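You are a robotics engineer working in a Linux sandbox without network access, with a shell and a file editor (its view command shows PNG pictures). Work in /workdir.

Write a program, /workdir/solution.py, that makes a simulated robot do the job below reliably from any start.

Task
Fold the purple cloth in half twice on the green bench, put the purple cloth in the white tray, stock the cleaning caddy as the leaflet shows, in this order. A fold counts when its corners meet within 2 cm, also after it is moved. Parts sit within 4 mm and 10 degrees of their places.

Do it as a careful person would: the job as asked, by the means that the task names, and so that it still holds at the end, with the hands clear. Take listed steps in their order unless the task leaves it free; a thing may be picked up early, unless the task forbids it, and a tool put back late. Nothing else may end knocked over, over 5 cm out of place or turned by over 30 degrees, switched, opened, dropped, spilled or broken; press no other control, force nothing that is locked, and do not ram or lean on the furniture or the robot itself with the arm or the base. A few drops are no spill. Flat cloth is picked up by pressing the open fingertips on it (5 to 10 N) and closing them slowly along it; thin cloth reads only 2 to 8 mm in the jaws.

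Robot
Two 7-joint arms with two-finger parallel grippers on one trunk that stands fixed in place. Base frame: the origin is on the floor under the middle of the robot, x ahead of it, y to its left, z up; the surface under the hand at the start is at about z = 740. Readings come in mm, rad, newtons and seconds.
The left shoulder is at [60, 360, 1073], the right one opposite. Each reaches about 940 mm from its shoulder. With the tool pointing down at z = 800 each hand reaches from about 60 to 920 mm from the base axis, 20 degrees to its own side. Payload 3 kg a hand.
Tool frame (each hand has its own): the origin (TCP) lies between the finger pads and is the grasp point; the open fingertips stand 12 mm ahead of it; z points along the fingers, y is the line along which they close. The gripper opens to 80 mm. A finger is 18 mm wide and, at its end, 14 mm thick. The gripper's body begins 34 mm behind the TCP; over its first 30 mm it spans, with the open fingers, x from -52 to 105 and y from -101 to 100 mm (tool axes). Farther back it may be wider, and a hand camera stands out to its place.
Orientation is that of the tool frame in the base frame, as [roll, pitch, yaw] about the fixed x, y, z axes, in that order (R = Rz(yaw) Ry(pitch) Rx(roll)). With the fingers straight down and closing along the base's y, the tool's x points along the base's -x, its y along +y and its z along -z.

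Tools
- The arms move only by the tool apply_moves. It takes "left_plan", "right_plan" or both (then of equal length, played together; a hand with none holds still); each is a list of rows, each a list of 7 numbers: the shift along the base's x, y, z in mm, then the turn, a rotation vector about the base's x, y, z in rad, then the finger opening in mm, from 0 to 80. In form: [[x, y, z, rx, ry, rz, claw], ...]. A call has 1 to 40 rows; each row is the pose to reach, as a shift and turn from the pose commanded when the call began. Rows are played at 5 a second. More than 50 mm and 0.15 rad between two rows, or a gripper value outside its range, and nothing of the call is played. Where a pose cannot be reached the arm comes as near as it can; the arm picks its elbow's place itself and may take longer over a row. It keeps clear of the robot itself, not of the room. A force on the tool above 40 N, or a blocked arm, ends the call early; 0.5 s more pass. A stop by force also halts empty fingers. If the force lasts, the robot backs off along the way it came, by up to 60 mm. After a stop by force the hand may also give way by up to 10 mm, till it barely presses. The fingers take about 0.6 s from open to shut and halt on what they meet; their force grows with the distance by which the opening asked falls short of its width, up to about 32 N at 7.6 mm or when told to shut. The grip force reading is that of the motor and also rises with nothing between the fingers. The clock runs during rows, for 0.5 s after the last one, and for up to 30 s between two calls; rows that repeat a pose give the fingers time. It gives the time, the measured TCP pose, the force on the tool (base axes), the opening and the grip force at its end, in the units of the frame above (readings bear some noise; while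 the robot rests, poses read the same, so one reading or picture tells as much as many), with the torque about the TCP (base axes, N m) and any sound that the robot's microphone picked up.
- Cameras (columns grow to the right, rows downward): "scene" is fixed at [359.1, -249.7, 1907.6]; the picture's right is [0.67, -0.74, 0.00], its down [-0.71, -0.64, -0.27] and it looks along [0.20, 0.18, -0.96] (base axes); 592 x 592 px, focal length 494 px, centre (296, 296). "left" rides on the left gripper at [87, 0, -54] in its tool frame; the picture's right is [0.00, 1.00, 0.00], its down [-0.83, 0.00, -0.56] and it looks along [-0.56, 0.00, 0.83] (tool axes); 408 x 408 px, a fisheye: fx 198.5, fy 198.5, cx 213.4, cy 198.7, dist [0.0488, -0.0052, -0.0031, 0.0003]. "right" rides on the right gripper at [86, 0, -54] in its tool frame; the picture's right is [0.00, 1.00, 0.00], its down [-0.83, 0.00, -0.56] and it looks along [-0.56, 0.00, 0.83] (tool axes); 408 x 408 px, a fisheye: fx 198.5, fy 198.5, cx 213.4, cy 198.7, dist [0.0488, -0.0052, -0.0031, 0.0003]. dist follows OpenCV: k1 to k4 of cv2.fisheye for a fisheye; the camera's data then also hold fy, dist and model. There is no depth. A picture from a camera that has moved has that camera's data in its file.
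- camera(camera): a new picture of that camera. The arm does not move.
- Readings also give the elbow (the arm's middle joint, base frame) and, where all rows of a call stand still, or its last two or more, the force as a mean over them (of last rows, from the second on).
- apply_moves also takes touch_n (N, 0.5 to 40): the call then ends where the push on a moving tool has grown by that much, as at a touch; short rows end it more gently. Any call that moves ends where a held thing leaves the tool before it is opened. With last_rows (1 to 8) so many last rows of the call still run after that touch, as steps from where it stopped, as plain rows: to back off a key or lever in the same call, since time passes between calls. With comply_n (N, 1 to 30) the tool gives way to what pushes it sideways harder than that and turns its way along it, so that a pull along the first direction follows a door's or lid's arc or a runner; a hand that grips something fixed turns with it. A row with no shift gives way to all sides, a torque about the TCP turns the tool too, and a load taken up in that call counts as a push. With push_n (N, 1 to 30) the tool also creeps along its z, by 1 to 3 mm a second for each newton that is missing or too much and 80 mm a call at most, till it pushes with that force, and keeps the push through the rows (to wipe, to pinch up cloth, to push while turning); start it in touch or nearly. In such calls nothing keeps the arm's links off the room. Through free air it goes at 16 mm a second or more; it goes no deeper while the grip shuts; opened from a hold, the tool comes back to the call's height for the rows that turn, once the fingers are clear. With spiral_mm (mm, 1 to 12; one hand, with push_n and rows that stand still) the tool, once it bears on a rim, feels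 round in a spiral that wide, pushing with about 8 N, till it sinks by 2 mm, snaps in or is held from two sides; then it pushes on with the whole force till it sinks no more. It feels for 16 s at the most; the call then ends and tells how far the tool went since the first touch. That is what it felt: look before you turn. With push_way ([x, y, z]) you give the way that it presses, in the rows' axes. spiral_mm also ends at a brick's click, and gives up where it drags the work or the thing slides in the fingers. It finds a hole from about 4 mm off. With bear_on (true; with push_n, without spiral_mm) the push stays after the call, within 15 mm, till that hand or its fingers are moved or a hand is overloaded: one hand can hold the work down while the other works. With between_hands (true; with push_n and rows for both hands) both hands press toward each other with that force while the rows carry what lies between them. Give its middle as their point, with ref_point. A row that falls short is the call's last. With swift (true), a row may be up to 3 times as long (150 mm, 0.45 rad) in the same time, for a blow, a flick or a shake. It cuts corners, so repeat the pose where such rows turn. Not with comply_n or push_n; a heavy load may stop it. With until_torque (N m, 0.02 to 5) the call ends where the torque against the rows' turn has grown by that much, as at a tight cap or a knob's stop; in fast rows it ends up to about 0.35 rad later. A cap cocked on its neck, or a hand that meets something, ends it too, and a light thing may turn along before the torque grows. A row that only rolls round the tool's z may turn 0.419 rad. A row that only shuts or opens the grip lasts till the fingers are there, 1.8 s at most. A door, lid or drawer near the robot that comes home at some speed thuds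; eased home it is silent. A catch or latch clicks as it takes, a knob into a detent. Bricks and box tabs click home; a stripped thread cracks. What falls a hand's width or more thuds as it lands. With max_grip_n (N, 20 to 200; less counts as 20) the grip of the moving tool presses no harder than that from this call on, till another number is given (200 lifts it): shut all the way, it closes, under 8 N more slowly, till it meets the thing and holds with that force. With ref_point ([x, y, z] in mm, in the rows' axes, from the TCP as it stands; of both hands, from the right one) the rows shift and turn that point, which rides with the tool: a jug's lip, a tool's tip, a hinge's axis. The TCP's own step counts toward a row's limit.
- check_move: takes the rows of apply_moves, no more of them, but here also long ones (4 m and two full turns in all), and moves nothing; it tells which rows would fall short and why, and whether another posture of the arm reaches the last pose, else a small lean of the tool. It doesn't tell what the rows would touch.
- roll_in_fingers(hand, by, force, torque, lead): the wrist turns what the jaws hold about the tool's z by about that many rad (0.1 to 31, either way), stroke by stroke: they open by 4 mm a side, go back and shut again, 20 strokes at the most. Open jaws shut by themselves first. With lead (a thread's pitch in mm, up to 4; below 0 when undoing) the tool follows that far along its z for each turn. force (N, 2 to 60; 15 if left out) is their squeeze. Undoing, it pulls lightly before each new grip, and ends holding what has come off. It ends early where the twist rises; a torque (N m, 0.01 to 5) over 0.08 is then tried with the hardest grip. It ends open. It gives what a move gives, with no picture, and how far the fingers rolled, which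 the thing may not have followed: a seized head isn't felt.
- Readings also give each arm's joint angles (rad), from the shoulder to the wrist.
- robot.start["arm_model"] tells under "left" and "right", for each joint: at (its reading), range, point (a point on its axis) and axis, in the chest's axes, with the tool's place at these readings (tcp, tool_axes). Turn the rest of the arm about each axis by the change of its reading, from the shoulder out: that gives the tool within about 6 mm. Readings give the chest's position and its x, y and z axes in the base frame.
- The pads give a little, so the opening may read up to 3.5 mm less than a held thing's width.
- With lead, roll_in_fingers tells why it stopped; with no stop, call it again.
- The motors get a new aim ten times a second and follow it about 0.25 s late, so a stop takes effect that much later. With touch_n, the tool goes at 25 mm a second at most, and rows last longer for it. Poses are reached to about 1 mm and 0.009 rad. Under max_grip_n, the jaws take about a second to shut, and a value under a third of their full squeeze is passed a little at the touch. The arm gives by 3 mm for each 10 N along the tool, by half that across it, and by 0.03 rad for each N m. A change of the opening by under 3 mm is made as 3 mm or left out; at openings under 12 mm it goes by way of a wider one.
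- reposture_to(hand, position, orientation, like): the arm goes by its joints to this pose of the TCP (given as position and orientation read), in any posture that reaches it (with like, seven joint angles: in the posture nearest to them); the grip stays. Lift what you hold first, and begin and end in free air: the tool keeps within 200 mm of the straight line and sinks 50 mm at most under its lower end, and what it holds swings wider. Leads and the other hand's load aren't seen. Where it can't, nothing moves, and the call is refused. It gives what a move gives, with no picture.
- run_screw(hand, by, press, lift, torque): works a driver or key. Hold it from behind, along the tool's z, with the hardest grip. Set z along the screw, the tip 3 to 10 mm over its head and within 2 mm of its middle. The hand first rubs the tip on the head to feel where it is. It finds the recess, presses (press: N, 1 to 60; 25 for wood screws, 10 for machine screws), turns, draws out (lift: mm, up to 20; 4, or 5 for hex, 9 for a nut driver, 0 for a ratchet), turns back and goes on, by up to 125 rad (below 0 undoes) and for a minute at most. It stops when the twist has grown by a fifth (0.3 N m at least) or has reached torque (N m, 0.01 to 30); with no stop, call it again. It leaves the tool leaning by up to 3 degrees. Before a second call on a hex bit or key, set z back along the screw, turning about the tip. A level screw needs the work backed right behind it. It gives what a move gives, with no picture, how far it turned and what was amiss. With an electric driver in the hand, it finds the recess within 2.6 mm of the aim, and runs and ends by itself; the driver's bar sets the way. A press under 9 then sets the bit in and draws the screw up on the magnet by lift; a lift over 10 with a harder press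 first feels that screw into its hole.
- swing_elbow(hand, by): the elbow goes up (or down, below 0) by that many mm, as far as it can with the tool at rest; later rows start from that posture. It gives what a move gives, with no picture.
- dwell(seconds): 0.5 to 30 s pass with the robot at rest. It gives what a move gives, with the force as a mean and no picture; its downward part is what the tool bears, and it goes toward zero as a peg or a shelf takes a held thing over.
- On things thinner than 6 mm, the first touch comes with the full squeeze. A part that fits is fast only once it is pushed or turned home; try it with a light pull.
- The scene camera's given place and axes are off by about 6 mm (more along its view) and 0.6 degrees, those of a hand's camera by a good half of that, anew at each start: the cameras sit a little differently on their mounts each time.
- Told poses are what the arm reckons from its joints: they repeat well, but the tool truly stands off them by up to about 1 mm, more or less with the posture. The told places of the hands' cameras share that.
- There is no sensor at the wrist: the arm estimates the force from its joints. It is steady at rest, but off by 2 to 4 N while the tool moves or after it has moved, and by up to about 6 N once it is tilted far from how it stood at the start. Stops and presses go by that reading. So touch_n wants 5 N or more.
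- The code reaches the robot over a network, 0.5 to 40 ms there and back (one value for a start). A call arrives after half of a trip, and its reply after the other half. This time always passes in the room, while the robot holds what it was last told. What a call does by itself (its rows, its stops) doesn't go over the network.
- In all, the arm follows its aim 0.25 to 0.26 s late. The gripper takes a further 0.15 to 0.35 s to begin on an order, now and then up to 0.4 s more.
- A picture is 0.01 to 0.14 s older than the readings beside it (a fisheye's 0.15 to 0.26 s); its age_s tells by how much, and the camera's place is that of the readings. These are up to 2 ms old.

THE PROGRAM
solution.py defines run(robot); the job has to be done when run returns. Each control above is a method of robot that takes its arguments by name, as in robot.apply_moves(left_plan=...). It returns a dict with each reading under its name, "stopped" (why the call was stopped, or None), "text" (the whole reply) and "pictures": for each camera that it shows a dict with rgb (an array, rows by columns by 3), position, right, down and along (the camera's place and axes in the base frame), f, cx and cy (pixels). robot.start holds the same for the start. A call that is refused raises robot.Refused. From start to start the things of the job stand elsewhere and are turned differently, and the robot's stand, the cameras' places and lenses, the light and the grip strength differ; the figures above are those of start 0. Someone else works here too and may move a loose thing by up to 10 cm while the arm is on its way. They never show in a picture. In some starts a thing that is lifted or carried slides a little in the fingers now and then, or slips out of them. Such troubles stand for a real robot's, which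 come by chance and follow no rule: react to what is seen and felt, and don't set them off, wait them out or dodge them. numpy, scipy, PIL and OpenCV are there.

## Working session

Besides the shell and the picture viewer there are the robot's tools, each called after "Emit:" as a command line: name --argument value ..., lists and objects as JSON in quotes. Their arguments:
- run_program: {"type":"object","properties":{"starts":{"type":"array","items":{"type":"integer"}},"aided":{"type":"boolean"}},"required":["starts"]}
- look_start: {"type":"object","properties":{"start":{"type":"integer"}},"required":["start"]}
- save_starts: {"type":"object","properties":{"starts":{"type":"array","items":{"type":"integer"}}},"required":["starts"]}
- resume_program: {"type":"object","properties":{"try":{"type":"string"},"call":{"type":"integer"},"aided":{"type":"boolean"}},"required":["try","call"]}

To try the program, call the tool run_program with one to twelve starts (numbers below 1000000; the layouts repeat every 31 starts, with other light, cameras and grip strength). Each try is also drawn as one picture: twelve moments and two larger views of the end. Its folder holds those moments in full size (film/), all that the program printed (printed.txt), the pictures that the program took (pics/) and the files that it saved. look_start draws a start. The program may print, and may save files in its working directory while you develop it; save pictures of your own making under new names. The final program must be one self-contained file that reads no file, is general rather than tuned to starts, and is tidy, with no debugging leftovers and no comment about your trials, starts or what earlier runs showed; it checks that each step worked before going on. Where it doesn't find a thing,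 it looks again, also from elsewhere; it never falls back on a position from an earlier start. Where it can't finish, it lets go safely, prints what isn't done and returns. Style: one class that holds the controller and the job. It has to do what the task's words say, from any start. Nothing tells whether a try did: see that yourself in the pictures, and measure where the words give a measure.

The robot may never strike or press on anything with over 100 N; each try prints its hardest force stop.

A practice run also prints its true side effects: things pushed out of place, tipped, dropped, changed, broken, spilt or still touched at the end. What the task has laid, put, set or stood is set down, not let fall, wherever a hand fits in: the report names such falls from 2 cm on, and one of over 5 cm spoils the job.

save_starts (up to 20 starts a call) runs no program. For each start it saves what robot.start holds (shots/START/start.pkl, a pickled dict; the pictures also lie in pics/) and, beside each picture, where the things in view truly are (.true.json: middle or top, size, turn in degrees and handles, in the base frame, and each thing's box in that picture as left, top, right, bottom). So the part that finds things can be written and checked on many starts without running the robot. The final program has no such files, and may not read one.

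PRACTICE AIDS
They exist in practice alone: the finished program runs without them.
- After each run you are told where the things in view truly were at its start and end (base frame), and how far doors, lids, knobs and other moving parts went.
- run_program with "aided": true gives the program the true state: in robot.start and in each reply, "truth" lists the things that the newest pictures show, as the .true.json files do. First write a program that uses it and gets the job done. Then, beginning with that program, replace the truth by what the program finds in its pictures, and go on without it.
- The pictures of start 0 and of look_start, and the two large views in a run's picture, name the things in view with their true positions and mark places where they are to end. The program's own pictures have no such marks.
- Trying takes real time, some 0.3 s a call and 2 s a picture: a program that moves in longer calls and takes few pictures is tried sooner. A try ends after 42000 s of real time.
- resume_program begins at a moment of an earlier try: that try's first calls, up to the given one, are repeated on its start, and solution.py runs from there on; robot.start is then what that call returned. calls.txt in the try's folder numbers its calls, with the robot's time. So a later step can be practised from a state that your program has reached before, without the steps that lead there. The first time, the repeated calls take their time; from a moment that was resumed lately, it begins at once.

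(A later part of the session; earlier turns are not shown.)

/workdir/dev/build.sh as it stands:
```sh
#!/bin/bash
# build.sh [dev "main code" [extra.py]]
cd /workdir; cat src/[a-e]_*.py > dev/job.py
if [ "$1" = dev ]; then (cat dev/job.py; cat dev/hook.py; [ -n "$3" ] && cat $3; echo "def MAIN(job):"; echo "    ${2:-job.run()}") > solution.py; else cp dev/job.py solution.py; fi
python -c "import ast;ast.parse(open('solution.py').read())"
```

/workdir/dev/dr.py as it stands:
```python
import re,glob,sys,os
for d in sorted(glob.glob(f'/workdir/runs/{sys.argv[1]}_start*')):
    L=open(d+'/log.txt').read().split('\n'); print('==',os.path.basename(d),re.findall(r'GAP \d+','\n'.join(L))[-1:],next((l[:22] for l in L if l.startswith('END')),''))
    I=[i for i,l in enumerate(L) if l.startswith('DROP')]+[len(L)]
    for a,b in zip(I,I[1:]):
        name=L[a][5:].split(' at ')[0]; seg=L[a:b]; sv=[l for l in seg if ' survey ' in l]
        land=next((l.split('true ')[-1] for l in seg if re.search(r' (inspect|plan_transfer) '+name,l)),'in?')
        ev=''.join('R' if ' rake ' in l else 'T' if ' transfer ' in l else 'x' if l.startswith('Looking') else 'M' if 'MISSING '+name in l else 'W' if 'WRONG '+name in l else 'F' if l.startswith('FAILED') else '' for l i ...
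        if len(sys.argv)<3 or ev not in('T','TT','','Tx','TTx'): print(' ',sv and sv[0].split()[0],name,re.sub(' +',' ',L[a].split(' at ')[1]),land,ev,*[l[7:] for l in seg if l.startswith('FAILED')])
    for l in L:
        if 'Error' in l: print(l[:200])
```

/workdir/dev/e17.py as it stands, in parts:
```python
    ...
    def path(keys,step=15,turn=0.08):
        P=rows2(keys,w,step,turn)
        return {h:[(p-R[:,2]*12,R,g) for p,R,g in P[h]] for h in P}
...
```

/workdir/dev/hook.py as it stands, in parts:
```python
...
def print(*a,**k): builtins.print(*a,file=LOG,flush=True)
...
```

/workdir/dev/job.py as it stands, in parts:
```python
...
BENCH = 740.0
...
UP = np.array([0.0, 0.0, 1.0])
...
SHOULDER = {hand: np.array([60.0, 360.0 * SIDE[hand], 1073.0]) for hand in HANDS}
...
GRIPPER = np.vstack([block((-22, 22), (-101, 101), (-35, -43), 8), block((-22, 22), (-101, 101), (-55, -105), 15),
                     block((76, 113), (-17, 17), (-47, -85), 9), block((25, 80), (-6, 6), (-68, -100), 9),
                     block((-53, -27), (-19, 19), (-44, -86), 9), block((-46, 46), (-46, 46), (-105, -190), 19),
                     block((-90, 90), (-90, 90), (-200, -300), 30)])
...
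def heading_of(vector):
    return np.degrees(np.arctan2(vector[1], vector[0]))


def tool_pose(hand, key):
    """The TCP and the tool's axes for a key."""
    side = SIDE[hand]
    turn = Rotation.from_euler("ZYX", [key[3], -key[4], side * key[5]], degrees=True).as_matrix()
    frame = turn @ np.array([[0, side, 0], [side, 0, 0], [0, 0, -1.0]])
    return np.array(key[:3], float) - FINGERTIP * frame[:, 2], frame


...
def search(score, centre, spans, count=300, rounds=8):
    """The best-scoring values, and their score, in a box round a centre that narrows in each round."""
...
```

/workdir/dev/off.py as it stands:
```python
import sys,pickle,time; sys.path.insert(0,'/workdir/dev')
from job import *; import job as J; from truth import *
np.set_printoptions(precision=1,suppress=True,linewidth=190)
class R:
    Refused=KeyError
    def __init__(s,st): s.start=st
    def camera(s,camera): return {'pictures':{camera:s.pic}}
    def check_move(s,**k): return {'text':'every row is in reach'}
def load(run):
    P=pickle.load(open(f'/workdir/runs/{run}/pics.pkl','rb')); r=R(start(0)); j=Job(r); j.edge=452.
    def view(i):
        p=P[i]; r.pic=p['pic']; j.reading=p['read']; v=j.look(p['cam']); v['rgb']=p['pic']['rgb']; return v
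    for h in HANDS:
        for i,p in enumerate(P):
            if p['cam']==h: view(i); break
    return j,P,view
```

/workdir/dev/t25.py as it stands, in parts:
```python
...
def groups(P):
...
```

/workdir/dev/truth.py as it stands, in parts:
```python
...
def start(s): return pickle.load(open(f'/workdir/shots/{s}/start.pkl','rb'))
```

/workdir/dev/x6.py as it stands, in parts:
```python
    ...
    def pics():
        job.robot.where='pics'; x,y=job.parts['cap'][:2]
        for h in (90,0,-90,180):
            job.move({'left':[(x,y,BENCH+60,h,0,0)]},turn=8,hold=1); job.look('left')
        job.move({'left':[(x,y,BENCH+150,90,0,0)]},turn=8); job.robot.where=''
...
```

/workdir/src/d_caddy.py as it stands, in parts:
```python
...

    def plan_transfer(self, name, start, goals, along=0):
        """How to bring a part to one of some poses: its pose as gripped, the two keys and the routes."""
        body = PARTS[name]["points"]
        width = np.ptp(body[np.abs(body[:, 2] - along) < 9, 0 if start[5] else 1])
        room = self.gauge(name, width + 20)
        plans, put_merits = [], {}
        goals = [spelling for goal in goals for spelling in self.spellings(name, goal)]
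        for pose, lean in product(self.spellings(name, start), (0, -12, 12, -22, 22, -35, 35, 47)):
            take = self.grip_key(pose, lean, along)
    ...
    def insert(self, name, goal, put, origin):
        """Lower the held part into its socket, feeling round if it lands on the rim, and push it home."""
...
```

Emit:
run_program --starts '[17,3,5,9,13,22]' --aided true

```text
start 17: the program ran to its end; ended at 548 s after 337 calls; force stops 0; side effects: none; picture: runs/075_start17/film.png
truly, at the start (base frame, mm): purple cloth middle [674.0, -35.0, 741.0], its own corners [[456.0, 93.0, 741.0], [544.0, -251.0, 741.0], [889.0, -159.0, 741.0], [803.0, 176.0, 741.0]], 100% lying open; green bench top [797.0, 333.0, 740.0], turned -90.0 degrees; tray top [590.0, -407.0, 744.0], turned -91.0 degrees; teal mister middle [586.0, 502.0, 794.0], turned 174.0 degrees; red dust blower middle [784.0, 439.0, 799.0], turned -56.0 degrees; yellow lens brush middle [688.0, 238.0, 792.0], turned -83.0 degrees; blue swab tube middle [821.0, 250.0, 781.0], turned -6.0 degrees; orange squeegee middle [639.0, 383.0, 771.0], turned -82.0 degrees; white mister cap middle [632.0, 309.0, 753.0], turned -87.0 degrees; cleaning caddy middle [547.0, 338.0, 757.0], turned -90.0 degrees; brass thumb nut middle [599.0, 588.0, 753.0], turned -90.0 degrees; brass thumb nut middle [547.0, 628.0, 753.0], turned -90.0 degrees; white tray middle [590.0, -407.0, 755.0], turned -91.0 degrees; brass thumb nut middle [599.0, 668.0, 753.0], turned -90.0 degrees; clamp rest middle [652.0, 648.0, 746.0], turned -90.0 degrees; clear press plate middle [707.0, 648.0, 770.0], turned -90.0 degrees
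truly, at the end (base frame, mm): purple cloth middle [578.0, -410.0, 748.0], its own corners [[493.0, -329.0, 750.0], [494.0, -324.0, 745.0], [488.0, -328.0, 747.0], [492.0, -324.0, 747.0]], 26% lying open; green bench top [797.0, 333.0, 740.0], turned -90.0 degrees; tray top [590.0, -407.0, 744.0], turned -91.0 degrees; teal mister middle [548.0, 424.0, 802.0], turned 175.0 degrees; red dust blower middle [784.0, 439.0, 799.0], turned -56.0 degrees; yellow lens brush middle [746.0, 207.0, 793.0], turned -84.0 degrees; blue swab tube middle [821.0, 250.0, 781.0], turned -6.0 degrees; orange squeegee middle [745.0, 131.0, 771.0], turned -89.0 degrees; white mister cap middle [571.0, 347.0, 761.0], turned 163.0 degrees; cleaning caddy middle [547.0, 338.0, 757.0], turned -90.0 degrees; leaflet middle [1017.0, 317.0, 873.0], turned -94.0 degrees; white tray middle [590.0, -407.0, 755.0], turned -91.0 degrees

start 3: the program ran to its end; ended at 2016 s after 1350 calls; force stops 0; side effects: none; picture: runs/075_start3/film.png
truly, at the start (base frame, mm): purple cloth middle [707.0, -37.0, 741.0], its own corners [[501.0, 110.0, 741.0], [558.0, -240.0, 741.0], [910.0, -180.0, 741.0], [855.0, 162.0, 741.0]], 100% lying open; green bench top [797.0, 333.0, 740.0], turned -90.0 degrees; tray top [715.0, -407.0, 744.0], turned -95.0 degrees; teal mister middle [766.0, 326.0, 794.0], turned 3.0 degrees; red dust blower middle [738.0, 485.0, 799.0], turned 119.0 degrees; yellow lens brush middle [784.0, 264.0, 792.0], turned -76.0 degrees; blue swab tube middle [721.0, 352.0, 781.0], turned 5.0 degrees; orange squeegee middle [656.0, 240.0, 771.0], turned -82.0 degrees; white mister cap middle [806.0, 519.0, 753.0], turned 105.0 degrees; cleaning caddy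 middle [547.0, 338.0, 757.0], turned -90.0 degrees; brass thumb nut middle [599.0, 588.0, 753.0], turned -90.0 degrees; white tray middle [715.0, -407.0, 755.0], turned -95.0 degrees; brass thumb nut middle [547.0, 628.0, 753.0], turned -90.0 degrees
truly, at the end (base frame, mm): purple cloth middle [701.0, -407.0, 747.0], its own corners [[624.0, -317.0, 750.0], [623.0, -316.0, 745.0], [618.0, -321.0, 747.0], [623.0, -314.0, 747.0]], 26% lying open; green bench top [797.0, 333.0, 740.0], turned -90.0 degrees; tray top [715.0, -407.0, 744.0], turned -95.0 degrees; teal mister middle [548.0, 422.0, 802.0], turned 174.0 degrees; red dust blower middle [548.0, 369.0, 807.0], turned 59.0 degrees; yellow lens brush middle [548.0, 325.0, 800.0], turned -151.0 degrees; blue swab tube middle [549.0, 284.0, 789.0], turned 106.0 degrees; orange squeegee middle [549.0, 242.0, 779.0], turned -90.0 degrees; white mister cap middle [548.0, 422.0, 849.0], turned -55.0 degrees; cleaning caddy middle [548.0, 336.0, 757.0], turned -90.0 degrees; leaflet middle [1003.0, 294.0, 873.0], turned -89.0 degrees; white tray middle [715.0, -407.0, 755.0], turned -95.0 degrees

start 5: the program ran to its end; ended at 1212 s after 796 calls; force stops 0; side effects: none; picture: runs/075_start5/film.png
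truly, at the start (base frame, mm): purple cloth middle [679.0, -25.0, 741.0], its own corners [[464.0, 107.0, 741.0], [544.0, -238.0, 741.0], [891.0, -153.0, 741.0], [812.0, 184.0, 741.0]], 100% lying open; green bench top [797.0, 333.0, 740.0], turned -90.0 degrees; tray top [649.0, -409.0, 744.0], turned -73.0 degrees; teal mister middle [812.0, 376.0, 794.0], turned 116.0 degrees; red dust blower middle [747.0, 444.0, 799.0], turned -160.0 degrees; yellow lens brush middle [652.0, 364.0, 792.0], turned -79.0 degrees; blue swab tube middle [767.0, 308.0, 781.0], turned -1.0 degrees; orange squeegee middle [626.0, 262.0, 771.0], turned -59.0 degrees; white mister cap middle [680.0, 203.0, 753.0], turned 125.0 degrees; white tray middle [649.0, -409.0, 755.0], turned -73.0 degrees; brass thumb nut middle [547.0, 708.0, 753.0], turned -90.0 degrees; brass thumb nut middle [547.0, 628.0, 753.0], turned -90.0 degrees; brass thumb nut middle [599.0, 668.0, 753.0], turned -90.0 degrees; brass thumb nut middle [599.0, 588.0, 753.0], turned -90.0 degrees; clamp rest middle [652.0, 648.0, 746.0], turned -90.0 degrees; red frame middle [637.0, 883.0, 756.0], turned 180.0 degrees
truly, at the end (base frame, mm): purple cloth middle [638.0, -412.0, 748.0], its own corners [[530.0, -362.0, 751.0], [530.0, -361.0, 745.0], [528.0, -370.0, 747.0], [529.0, -364.0, 747.0]], 26% lying open; green bench top [797.0, 333.0, 740.0], turned -90.0 degrees; tray top [649.0, -409.0, 744.0], turned -73.0 degrees; teal mister middle [548.0, 423.0, 802.0], turned 116.0 degrees; red dust blower middle [548.0, 370.0, 807.0], turned 129.0 degrees; yellow lens brush middle [548.0, 325.0, 800.0], turned 109.0 degrees; blue swab tube middle [548.0, 284.0, 789.0], turned -3.0 degrees; orange squeegee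 middle [548.0, 242.0, 779.0], turned 90.0 degrees; white mister cap middle [548.0, 423.0, 849.0], turned -137.0 degrees; cleaning caddy middle [548.0, 337.0, 757.0], turned -90.0 degrees; leaflet middle [1017.0, 210.0, 873.0], turned -93.0 degrees; white tray middle [649.0, -409.0, 755.0], turned -73.0 degrees

start 9: the program ran to its end; ended at 1150 s after 853 calls; force stops 1, the hardest at 42 N; side effects: none; picture: runs/075_start9/film.png
truly, at the start (base frame, mm): purple cloth middle [688.0, 10.0, 741.0], its own corners [[489.0, 166.0, 741.0], [530.0, -186.0, 741.0], [884.0, -141.0, 741.0], [845.0, 202.0, 741.0]], 100% lying open; green bench top [797.0, 383.0, 740.0], turned -90.0 degrees; tray top [680.0, -341.0, 744.0], turned -99.0 degrees; teal mister middle [665.0, 468.0, 794.0], turned -164.0 degrees; red dust blower middle [785.0, 436.0, 799.0], turned -85.0 degrees; yellow lens brush middle [667.0, 301.0, 792.0], turned -79.0 degrees; blue swab tube middle [796.0, 362.0, 781.0], turned -37.0 degrees; orange squeegee middle [729.0, 346.0, 771.0], turned -63.0 degrees; white mister cap middle [710.0, 281.0, 753.0], turned -109.0 degrees; brass thumb nut middle [547.0, 678.0, 753.0], turned -90.0 degrees; brass thumb nut middle [547.0, 758.0, 753.0], turned -90.0 degrees; white tray middle [680.0, -341.0, 755.0], turned -99.0 degrees; brass thumb nut middle [599.0, 718.0, 753.0], turned -90.0 degrees; brass thumb nut middle [599.0, 638.0, 753.0], turned -90.0 degrees; clamp rest middle [652.0, 698.0, 746.0], turned -90.0 degrees
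truly, at the end (base frame, mm): purple cloth middle [670.0, -341.0, 749.0], its own corners [[602.0, -245.0, 751.0], [597.0, -246.0, 745.0], [596.0, -248.0, 746.0], [597.0, -247.0, 748.0]], 25% lying open; green bench top [797.0, 383.0, 740.0], turned -90.0 degrees; tray top [680.0, -341.0, 744.0], turned -99.0 degrees; teal mister middle [547.0, 474.0, 802.0], turned -163.0 degrees; red dust blower middle [547.0, 421.0, 807.0], turned -86.0 degrees; yellow lens brush middle [546.0, 376.0, 800.0], turned -73.0 degrees; blue swab tube middle [547.0, 335.0, 789.0], turned -89.0 degrees; orange squeegee middle [547.0, 293.0, 779.0], turned 90.0 degrees; white mister cap middle [547.0, 474.0, 849.0], turned 137.0 degrees; cleaning caddy middle [547.0, 388.0, 757.0], turned -90.0 degrees; leaflet middle [1016.0, 353.0, 873.0], turned -86.0 degrees; white tray middle [680.0, -341.0, 755.0], turned -99.0 degrees

start 13: the program ran to its end; ended at 1363 s after 942 calls; force stops 0; side effects: none; picture: runs/075_start13/film.png
truly, at the start (base frame, mm): purple cloth middle [685.0, -107.0, 741.0], its own corners [[477.0, 37.0, 741.0], [539.0, -313.0, 741.0], [890.0, -246.0, 741.0], [830.0, 94.0, 741.0]], 100% lying open; tray top [658.0, -531.0, 744.0], turned -97.0 degrees; teal mister middle [668.0, 400.0, 794.0], turned 143.0 degrees; red dust blower middle [772.0, 229.0, 799.0], turned 112.0 degrees; yellow lens brush middle [746.0, 159.0, 792.0], turned -98.0 degrees; blue swab tube middle [702.0, 266.0, 781.0], turned -29.0 degrees; orange squeegee middle [645.0, 161.0, 771.0], turned -104.0 degrees; white mister cap middle [625.0, 255.0, 753.0], turned -113.0 degrees; cleaning caddy middle [547.0, 238.0, 757.0], turned -90.0 degrees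; white tray middle [658.0, -531.0, 755.0], turned -97.0 degrees; brass thumb nut middle [599.0, 488.0, 753.0], turned -90.0 degrees; brass thumb nut middle [547.0, 528.0, 753.0], turned -90.0 degrees
truly, at the end (base frame, mm): purple cloth middle [650.0, -536.0, 749.0], its own corners [[576.0, -444.0, 750.0], [573.0, -444.0, 745.0], [572.0, -448.0, 747.0], [571.0, -447.0, 748.0]], 25% lying open; green bench top [797.0, 233.0, 740.0], turned -90.0 degrees; tray top [658.0, -531.0, 744.0], turned -97.0 degrees; teal mister middle [548.0, 323.0, 802.0], turned 143.0 degrees; red dust blower middle [547.0, 271.0, 807.0], turned 165.0 degrees; yellow lens brush middle [547.0, 225.0, 800.0], turned -50.0 degrees; blue swab tube middle [547.0, 186.0, 789.0], turned 142.0 degrees; orange squeegee middle [547.0, 143.0, 779.0], turned -89.0 degrees; white mister cap middle [548.0, 323.0, 849.0], turned -104.0 degrees; cleaning caddy middle [547.0, 238.0, 757.0], turned -90.0 degrees; leaflet middle [1005.0, 72.0, 873.0], turned -92.0 degrees; white tray middle [658.0, -531.0, 755.0], turned -97.0 degrees

start 22: the program ran to its end; ended at 1067 s after 726 calls; force stops 0; side effects: none; picture: runs/075_start22/film.png
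truly, at the start (base frame, mm): purple cloth middle [691.0, -63.0, 741.0], its own corners [[489.0, 89.0, 741.0], [537.0, -263.0, 741.0], [890.0, -210.0, 741.0], [843.0, 133.0, 741.0]], 100% lying open; green bench top [797.0, 333.0, 740.0], turned -90.0 degrees; tray top [669.0, -413.0, 744.0], turned -84.0 degrees; teal mister middle [840.0, 410.0, 794.0], turned -136.0 degrees; red dust blower middle [723.0, 342.0, 799.0], turned 71.0 degrees; yellow lens brush middle [738.0, 401.0, 792.0], turned -89.0 degrees; blue swab tube middle [790.0, 273.0, 781.0], turned -101.0 degrees; orange squeegee middle [645.0, 278.0, 771.0], turned -59.0 degrees; white mister cap middle [689.0, 410.0, 753.0], turned -7.0 degrees; brass thumb nut middle [547.0, 708.0, 753.0], turned -90.0 degrees; brass thumb nut middle [547.0, 628.0, 753.0], turned -90.0 degrees; brass thumb nut middle [599.0, 668.0, 753.0], turned -90.0 degrees; white tray middle [669.0, -413.0, 755.0], turned -84.0 degrees; brass thumb nut middle [599.0, 588.0, 753.0], turned -90.0 degrees; clamp rest middle [652.0, 648.0, 746.0], turned -90.0 degrees
truly, at the end (base frame, mm): purple cloth middle [659.0, -415.0, 747.0], its own corners [[563.0, -342.0, 750.0], [564.0, -344.0, 745.0], [561.0, -350.0, 746.0], [560.0, -344.0, 748.0]], 26% lying open; green bench top [797.0, 333.0, 740.0], turned -90.0 degrees; tray top [669.0, -413.0, 744.0], turned -84.0 degrees; teal mister middle [547.0, 424.0, 802.0], turned 112.0 degrees; red dust blower middle [547.0, 371.0, 807.0], turned -69.0 degrees; yellow lens brush middle [861.0, -135.0, 749.0], turned -20.0 degrees; blue swab tube middle [790.0, 273.0, 781.0], turned -101.0 degrees; orange squeegee middle [645.0, 278.0, 771.0], turned -59.0 degrees; white mister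 cap middle [547.0, 424.0, 849.0], turned -61.0 degrees; cleaning caddy middle [547.0, 338.0, 757.0], turned -90.0 degrees; leaflet middle [1011.0, 292.0, 873.0], turned -94.0 degrees; white tray middle [669.0, -413.0, 755.0], turned -84.0 degrees
```

```bash
cd /workdir; bash dev/build.sh; python dev/dr.py 075
```

```text
== 075_start13 ['GAP 6'] END t1363 real 2023 {'
  #150 mister [102.6 149.5 860. ] ([650, 388, 794], 143.0, 0) T
  #221 cap [ 77.7 18.3 880. ] ([628, 238, 753], -121.0, 90) TTT
  #377 blower [183.9 -22.3 900. ] ([862, 100, 765], 69.0, 78) TTTTTT
  #613 brush [ 113.1 -185.4 860. ] ([656, 118, 749], -149.0, 89) TTT
  #742 swab tube [146.1 11.1 860. ] ([701, 181, 759], -119.0, 101) WTTTT
  #910 squeegee [ -8.7 -165.6 807.2] ([540, 76, 771], -145.0, 0) T
== 075_start17 ['GAP 7'] END t548 real 1173 {'m
  #148 mister [ 40.6 165.1 860. ] ([589, 502, 794], 174.0, 0) T
  #216 cap [ 28.8 48.1 883.7] ([571, 347, 761], 163.0, 90) TTF cap the cap can't be put in its place ([571, 347, 761], 163.0, 90) [547.1 337.6]
== 075_start22 ['GAP 9'] END t1067 real 1719 {'
  #148 mister [ 42.9 101.4 860. ] ([669, 447, 757], 92.0, 90) xxTTTT
  #369 cap [177. 35.3 860. ] ([717, 396, 753], -169.0, 90) TTT
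  #534 blower [103.4 -19. 900. ] ([725, 473, 765], 1.0, 78) TTT
  #664 brush [ 125.7 -144. 860. ] ([861, -135, 749], -20.0, 89) F brush the brush can't be put in its place ([861, -135, 749], -20.0, 89) [547.2 336.6]
== 075_start3 ['GAP 9'] END t2016 real 2644 {'
  #265 mister [ 3.6 14.1 860. ] ([535, 422, 790], 17.0, 90) RRRRxxTTT
  #504 cap [108.6 190.3 880. ] ([709, 537, 753], -105.0, 180) TTTxTTT
  #795 blower [ 42.8 34.7 880. ] ([686, 310, 764], 62.0, 78) TTxT
  #948 brush [ 23.7 -16.2 846.6] ([575, 304, 767], -151.0, 67) TTTT
  #1125 swab tube [ 75.8 -152.6 840. ] ([604, 242, 752], 16.0, 89) TxTTT
  #1314 squeegee [116. -61.6 860. ] ([667, 276, 771], -92.0, 0) xT
== 075_start5 ['GAP 9'] END t1212 real 1824 {'
  #150 mister [110.6 66.3 880. ] ([651, 406, 794], 117.0, 0) T
  #219 cap [ 44.7 12.7 870.3] ([683, 327, 753], 83.0, 90) TTTT
  #416 blower [180.5 98.9 880. ] ([767, 374, 764], -145.0, 78) TTTxTT
  #645 brush [ 73.6 -85.7 860. ] ([613, 252, 793], 109.0, 0) T
  #704 swab tube [ 58.5 -74.4 841.1] ([605, 263, 781], -3.0, 0) T
  #763 squeegee [ 31.7 -177.4 807.4] ([576, 165, 771], 9.0, 0) T
== 075_start9 ['GAP 8'] END t1150 real 1801 {'
  #149 mister [ 58.8 83.5 860. ] ([607, 471, 794], -163.0, 0) T
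  #213 cap [144.3 -37. 860. ] ([603, 362, 753], -96.0, 90) TRRTT
  #477 blower [166.8 44.2 880. ] ([709, 434, 799], -85.0, 0) T
  #540 brush [120.7 -83.6 860. ] ([603, 335, 754], -117.0, 84) TTT
  #669 swab tube [100.4 -39.3 880. ] ([626, 295, 752], -21.0, 89) TRRRTT
  #821 squeegee [147.5 21.8 880. ] ([696, 411, 771], -7.0, 0) T
```

```bash
cd /workdir; grep -B4 -A3 "40 N" runs/075_start9/log.txt | grep -v " survey " | sed -E 's/ +/ /g' | cut -c1-260; echo; tail -12 runs/075_start17/log.txt | grep -E "inspect|rake" | sed -E 's/ +/ /g' | cut -c1-200; for s in 3 22 5; do grep -B2 "^Looking" runs/075_start$s/log.txt | grep -A2 -E "plan_transfer.*take|out of reach" | grep -vE "dropped|DROP|^--|left the tool; the|^#[0-9]+ t[0-9]+ take" | sed -E 's/ +/ /g; s/carry z \[[^]]*\]//; s/plan_transfer //' | cut -c1-170; done | head -40
```

```text
#309 t509 inspect cap [572.3 349.4 767. 0. 0. 0. ] | true ([571, 347, 761], 163.0, 90)
#326 t534 inspect cap [572. 349.2 767. 0. 0. 0. ] | true ([571, 347, 761], 163.0, 90)
#353 t599 mister take [589.1 121.1 748.6 44.7 0. 47. ] put [604.3 76.6 808.2 45. 0. -43. ]  | true ([579, 131, 757], -135.0, 90)
Looking again, as the mister isn't where it was.
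#1167 t1757 swab tube take [756.6 243.1 748.6 -75.6 0. 47. ] put [744.4 200.9 797.2 -30. 0. -43. ]  | true ([772, 247, 752], 105.0, 89)
 #1174 t1772 ['the left forearm leant on something, up to 47 N', 'hardest press of base, trunk or arm so far: 46 N', 'stopped in row 4 (left hand): the arm was blocked (f
Looking again, as a move ended early: stopped in row 4 (left hand): the arm was blocked (forearm on something outside); the commanded pose is now the measured one.
#155 t277 mister take [698.8 446.7 747.2 -88.3 0. 35. ] put [665.9 129.5 747.2 105. 0. 35. ]  | true ([669, 447, 757], 92.0, 90)
 #162 t290 ['stopped in row 5 (left hand): TOUCH'] ('l', [698.7, 445.5, 765.4], [-1.1, 0.3, -0.2], 52.7)
Looking again, as a move ended early: stopped in row 5 (left hand): the force on the tool changed by as much as was asked; the commanded pose now lies on the row's line, 
#182 t320 mister take [699.9 444.8 748.6 -88.4 0. 47. ] put [589. 64.2 748.6 105. 0. 47. ]  | true ([668, 445, 756], 2.0, 90)
Looking again, as the mister isn't where it was.
```

```bash
cd /workdir; grep -nE "force|blocked|leant" runs/075_start9/log.txt | grep -v TOUCH | grep -v "^[0-9]*:Looking.*as much" | sed -E 's/ +/ /g' | cut -c1-330 | head -5; grep -B3 -A1 "leant" runs/075_start9/log.txt | grep -E "plan_|inspect" | sed -E 's/ +/ /g' | cut -c1-200; echo; grep -B1 -A3 "forearm leant" runs/075_start3/log.txt | sed -E 's/ +/ /g' | cut -c1-420; grep -l leant runs/0[6-7]*/log.txt; python - <<'E'
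import pickle
P=pickle.load(open('/workdir/runs/075_start3/pics.pkl','rb'))
for p in P:
    if 1165<p['call']<1182: print(p['call'],p['where'],p['read']['left_joint angles'],p['read']['left_elbow'],p['read']['left_position'])
print(P[-1]['truth']['leaflet'])
E
```

```text
159: #714 t964 ['stopped in row 3 (left hand): the force on the tool passed its limit at 42 N (the readings are from after the stop)'] ('l', [604.5, 303.6, 752.5], [-0.8, 1.5, -0.3], 10.0)

#1036 t1573 plan_transfer brush take [758.3 254.7 748.6 -74.5 0. 47. ] put [665.7 220.4 803.1 -75. 0. -42. ] carry z [773, 773, 808, 843, 843] | true ([769, 258, 749], -80.0, 89)
 #1044 t1588 ['the left forearm leant on something, up to 11 N'] ('l', [751.6, 252.5, 758.6], [-2.4, -0.6, 2.3], 34.7)
 #1045 t1588 ['the left forearm leant on something, up to 11 N'] ('l', [751.4, 253.4, 756.8], [-2.1, 0.6, 2.1], 34.7)
 #1046 t1590 ['the left forearm leant on something, up to 8 N'] ('l', [751.1, 253.5, 756.8], [-2.1, -0.6, 5.6], 14.4)
#1046 t1590 take brush [-5.4 0. 5. ] | true ([769, 259, 749], -80.0, 89) jaws 14.4 80.0
 #1050 t1598 ['stopped in row 10 (left hand): TOUCH'] ('l', [674.4, 222.6, 811.4], [0.9, 2.1, -1.3], 14.4)
#1053 t1602 transfer brush None | true ([667, 221, 793], -153.0, 0)
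--
#1167 t1757 plan_transfer swab tube take [756.6 243.1 748.6 -75.6 0. 47. ] put [744.4 200.9 797.2 -30. 0. -43. ] carry z [773, 773, 805, 837, 837] | true ([772, 247, 752], 105.0, 89)
 #1174 t1772 ['the left forearm leant on something, up to 47 N', 'hardest press of base, trunk or arm so far: 46 N', 'stopped in row 4 (left hand): the arm was blocked (forearm on something outside)'] ('l', [754.0, 238.5, 793.1], [0.3, -1.0, 1.2], 42.5)
Looking again, as a move ended early: stopped in row 4 (left hand): the arm was blocked (forearm on something outside); the commanded pose is now the measured one.
 #1175 t1774 ['hardest press of base, trunk or arm so far: 46 N'] ('l', [754.2, 238.6, 898.3], [-2.5, 0.0, -0.6], 42.5)
 #1176 t1775 ['hardest press of base, trunk or arm so far: 46 N'] ('l', [754.5, 238.6, 898.1], [-0.5, -0.1, 0.1], 79.6)
runs/073_start11/log.txt
runs/073_start20/log.txt
runs/075_start3/log.txt
1166 inspect:swab tube [0.195, 0.876, -0.276, 1.204, 0.237, 1.093, -0.096] [352.0, 325.0, 1214.1] [817.9, 349.7, 902.4]
1171 take:swab tube [1.031, 1.285, -1.176, 1.778, -1.1, -0.45, -0.913] [286.1, 131.2, 1132.0] [748.0, 239.8, 807.0]
1178 survey [0.661, 0.11, -0.506, 2.36, 0.086, 0.686, 0.093] [168.9, 326.1, 1379.2] [561.7, 282.3, 927.6]
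1180 survey [0.517, 0.106, -0.581, 2.374, 0.093, 0.681, -0.134] [171.1, 349.1, 1380.0] [561.9, 394.0, 926.3]
{'name': 'leaflet', 'centre': [1003.0, 294.0, 873.0], 'size': [420.0, 193.0, 265.0], 'yaw': -89.0, 'tilt': 0, 'foot_top_z': [740.0, 1005.0]}
```

```bash
cd /workdir; sed -n 153,161p runs/075_start9/log.txt | grep -v " survey " | sed -E 's/ +/ /g' | cut -c1-200; for r in 073_start11 073_start20; do grep -E "leant|plan_transfer.*take|plan_rake" runs/$r/log.txt | grep -B1 leant | sed -E 's/ +/ /g; s/carry z \[[^]]*\]//; s/plan_transfer //' | cut -c1-170 | head -6; grep -m1 -oE "back [0-9/]+" runs/$r/log.txt; done; cd dev; python - <<'E'
from off import *
def gap(key,back):
    p,F=tool_pose('left',np.array(key)); x,y,z=(p+GRIPPER@F.T).T; return round((back+0.35*(z-BENCH)-x).min()+2),round(F[0,2],2)
print(gap([756.6,243.1,748.6,-75.6,0,47],906),gap([758.3,254.7,748.6,-74.5,0,47],906))
E
```

```text
#708 t955 plan_transfer swab tube None | true ([626, 295, 752], -21.0, 89)
#708 t955 plan_transfer swab tube None | true ([626, 295, 752], -21.0, 89)
#708 t955 plan_transfer swab tube None | true ([626, 295, 752], -21.0, 89)
#709 t955 plan_rake swab tube [[599.9 305.2 750. 90. 0. 0. ] [ 94. -34.2 0. 0. 0. 0. ]] | true ([626, 295, 752], -21.0, 89)
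 MOVED #711 rake blue swab tube [626. 295. 752.] -> [604. 244. 752.] 89
 MOVED #712 rake blue swab tube [604. 244. 752.] -> [597. 222. 752.] 89
 #714 t964 ['stopped in row 3 (left hand): the force on the tool passed its limit at 42 N (the readings are from after the stop)'] ('l', [604.5, 303.6, 752.5], [-0.8, 1.5, -0.3], 10.0)
#714 t964 rake None
#728 t1070 brush take [750.8 392.3 748.6 -25.1 0. 47. ] put [743.9 346. 803.1 -22.5 0. -42. ]  | true ([756, 402, 749], -26.0, 89)
 #734 t1082 ['the left forearm leant on something, up to 15 N', 'stopped in row 5 (left hand): the arm was blocked'] ('l', [747.1, 383.9, 765.1], [0.6, -0.7, -1.9], 34.3)
back 908/908
#586 t829 swab tube take [754.2 474.2 748.6 -24.8 0. 47. ] put [753.8 492.1 797.2 45. 0. -43. ]  | true ([760, 490, 752], 157.0, 89)
 #593 t842 ['the left forearm leant on something, up to 43 N', 'hardest press of base, trunk or arm so far: 43 N', 'stopped in row 5 (left hand): the arm was blocked (for
back 937/933
(160, np.float64(0.71)) (158, np.float64(0.7))
```

```bash
cd /workdir/dev; cat > t44.py <<'E'
from off import *
import glob,re
rows=[]
for f in sorted(glob.glob('/workdir/runs/0[4-7]*/log.txt')):
    L=open(f).read().split('\n')
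    for i,l in enumerate(L):
        m=re.search(r'take \[([^\]]*)\] put \[([^\]]*)\]',l)
        if not m: continue
        take,put=[np.array(x.split(),float) for x in m.groups()]
        if len(take)<6: continue
        seg=[]
        for x in L[i+1:]:
            if ' survey ' in x: break
            seg.append(x)
        s='\n'.join(seg); got=' take ' in s; done=' transfer ' in s
        for kind,k,ok in (('take',take,got),('put',put,done)):
            if abs(k[5])<30 or not(ok or kind=='take' and 'leant' in s): continue
            p,F=tool_pose('left',k); r=p-SHOULDER['left']; rel=(heading_of(F[:,2])-heading_of(r)+180)%360-180
            rows.append((kind,int(k[5]),int(k[2]),int(rel),int(np.hypot(*r[:2])),'leant' in s and kind=='take'))
for sel in (lambda r:r[1]>40,lambda r:30<abs(r[1])<40,lambda r:r[1]<-40 and r[2]<775,lambda r:r[1]<-40 and r[2]>=775):
    print(' '.join('%d/%d%s'%(r[3],r[4]//10,'!!' if r[5] else '') for r in sorted({r for r in rows if sel(r)},key=lambda r:r[3])),'\n')
E
python t44.py; python - <<'E'
import sys; sys.path.insert(0,'/workdir/dev')
from off import *
from scipy.spatial.transform import Rotation as Ro
st=start(0); m=st['arm_model']['left']; print(type(m), list(m) if isinstance(m,dict) else len(m)); print(str(m)[:700])
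E
```

```text
-148/63 -147/56 -146/64 -143/59 -140/58 -131/65 -115/64 -110/59 -104/62 -98/62 -93/65 -84/59 -71/73 -71/71 -55/57 -53/59 -41/45 24/61 24/69!! 24/60 25/62 27/63 27/62 29/64 29/63 29/70 31/63 32/71 32/63 32/72 33/71 39/59 39/67 43/69 50/64 56/69!! 62/71 62/68!! 63/72 77/63 80/70 81/56 82/55 83/51 84/69 86/71 87/63 89/62 92/68 92/59 92/56 93/67 93/66 95/69 97/49 97/63 99/69 99/69 100/70 103/68 108/51 110/63 114/69 123/65 124/62 125/67 125/55 142/61 143/61 143/61 146/62 147/63 163/58 

-176/63 -174/57 -157/55 -155/51 -155/52 -155/51 -154/63 -152/64 -152/64 -152/62 -151/64 -150/64 -150/64 -150/64 -150/64 -149/64 -149/64 -149/64 -146/64 -145/56 -143/47 -143/59 -139/57 -136/48 -117/69 -107/59 -104/55 -104/72 -101/71 -71/72 -65/63 2/60 17/60 20/59 21/49 23/51 23/51 26/51 26/51 28/71 30/53 31/71 32/56 32/56 36/59 36/59 43/63 57/68 80/51 80/71 80/59 80/71 88/63 89/63 89/63 98/57 108/71 111/68 133/50 143/61 179/61 

24/50 26/51 29/53 29/53 

-152/62 -151/63 -151/63 -141/63 -140/49 -139/64 -137/60 -136/52 -136/60 -136/52 -133/63 -131/54 -131/54 -129/66 -129/65 -128/65 -126/49 -120/52 -110/69 -101/54 -96/49 -95/72 -93/72 -92/57 -90/60 -89/57 -86/54 -86/54 -86/54 -84/69 -82/57 -81/69 -77/65 -75/60 -74/69 -71/70 -65/69 -62/69 -57/63 -55/65 -41/54 -36/62 -27/59 -2/68 -1/69 21/49 26/51 28/52 33/54 33/54 35/56 37/57 78/54 81/69 

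<class 'dict'> ['at', 'range', 'point', 'axis', 'slides', 'tcp', 'tool_axes']
{'at': [0.04067, -0.27384, 0.07051, 2.34293, 0.02147, 1.07198, 0.09739], 'range': [[-2.86234, 2.86234], [-1.72788, 1.72788], [-2.86234, 2.86234], [0.10472, 3.03687], [-2.86234, 2.86234], [-0.57596, 3.12414], [-3.64774, 2.07694]], 'point': [[60.0, 360.0, 0.0], [60.0, 360.0, 0.0], [-25.4, 363.5, 304.2], [53.5, 354.4, 326.5], [428.2, 315.8, 215.2], [428.2, 315.8, 215.2], [515.8, 307.2, 108.2]], 'axis': [[0.0, 0.0, -1.0], [0.0406, 0.9992, 0.0], [0.2702, -0.011, -0.9627], [0.1082, 0.9939, 0.019], [-0.8739, 0.086, 0.4785], [0.098, 0.9952, 0.0002], [0.0001, -0.0002, 1.0]], 'slides': [False, False, False, False, False, False, False], 'tcp': [515.8, 307.2, 8.2], 'tool_axes': [[-1.0, 0.0008, 0.0001], 
```

```bash
cd /workdir/dev; cat > t45.py <<'E'
from off import *
import glob,os
m=start(0)['arm_model']['left']
def fk(q):
    P=np.array(m['point']+[m['tcp']],float); A=np.array(m['axis'],float)
    for i in range(7):
        R=Rotation.from_rotvec(A[i]/np.linalg.norm(A[i])*(q[i]-m['at'][i])).as_matrix(); P[i+1:]=(P[i+1:]-P[i])@R.T+P[i]; A[i+1:]=A[i+1:]@R.T
    return P+[0,0,1073],A
bad={('075_start3',1171),('075_start3',1040),('073_start11',732),('073_start20',590)}
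rows=[]
for d in sorted(glob.glob('/workdir/runs/07[0135]*')):
    run=os.path.basename(d)
    for p in pickle.load(open(d+'/pics.pkl','rb')):
        if not p['where'].startswith('take'): continue
        r=p['read']; F=Rotation.from_euler('xyz',r['left_orientation']).as_matrix()
        if F[2,2]<-0.75: continue
        P,A=fk(r['left_joint angles']); w=P[5]-UP*(r['left_position'][2]-757); c=p['truth']['cleaning caddy']['centre']
        rel=(heading_of(F[:,2])-heading_of(P[7]-SHOULDER['left'])+180)%360-180
        isbad=any(run==b and abs(p['call']-k)<4 for b,k in bad)
        if w[2]<850 or isbad: rows.append((int(w[2]),'!!' if isbad else '',run,p['where'][5:],int(rel),(w[:2]-c[:2]).round(),'ax6',(A[5]*100).round(),'q6',r['left_joint angles'][5]))
seen=set()
for r in sorted(rows,key=lambda r:r[0]):
    if (r[0],r[2],r[4]) not in seen: print(*r)
    seen.add((r[0],r[2],r[4]))
E
python t45.py
```

```text
877 !! 075_start3 brush 24 [ 16. -50.] ax6 [54. 48. 69.] q6 -0.316
928 !! 073_start20 swab tube 56 [82. -1.] ax6 [69. 34. 64.] q6 0.48
937 !! 075_start3 swab tube 24 [ 73. -58.] ax6 [ 67. -46.  58.] q6 -0.45
939 !! 073_start11 brush 62 [90. 22.] ax6 [80. 21. 57.] q6 1.232
```

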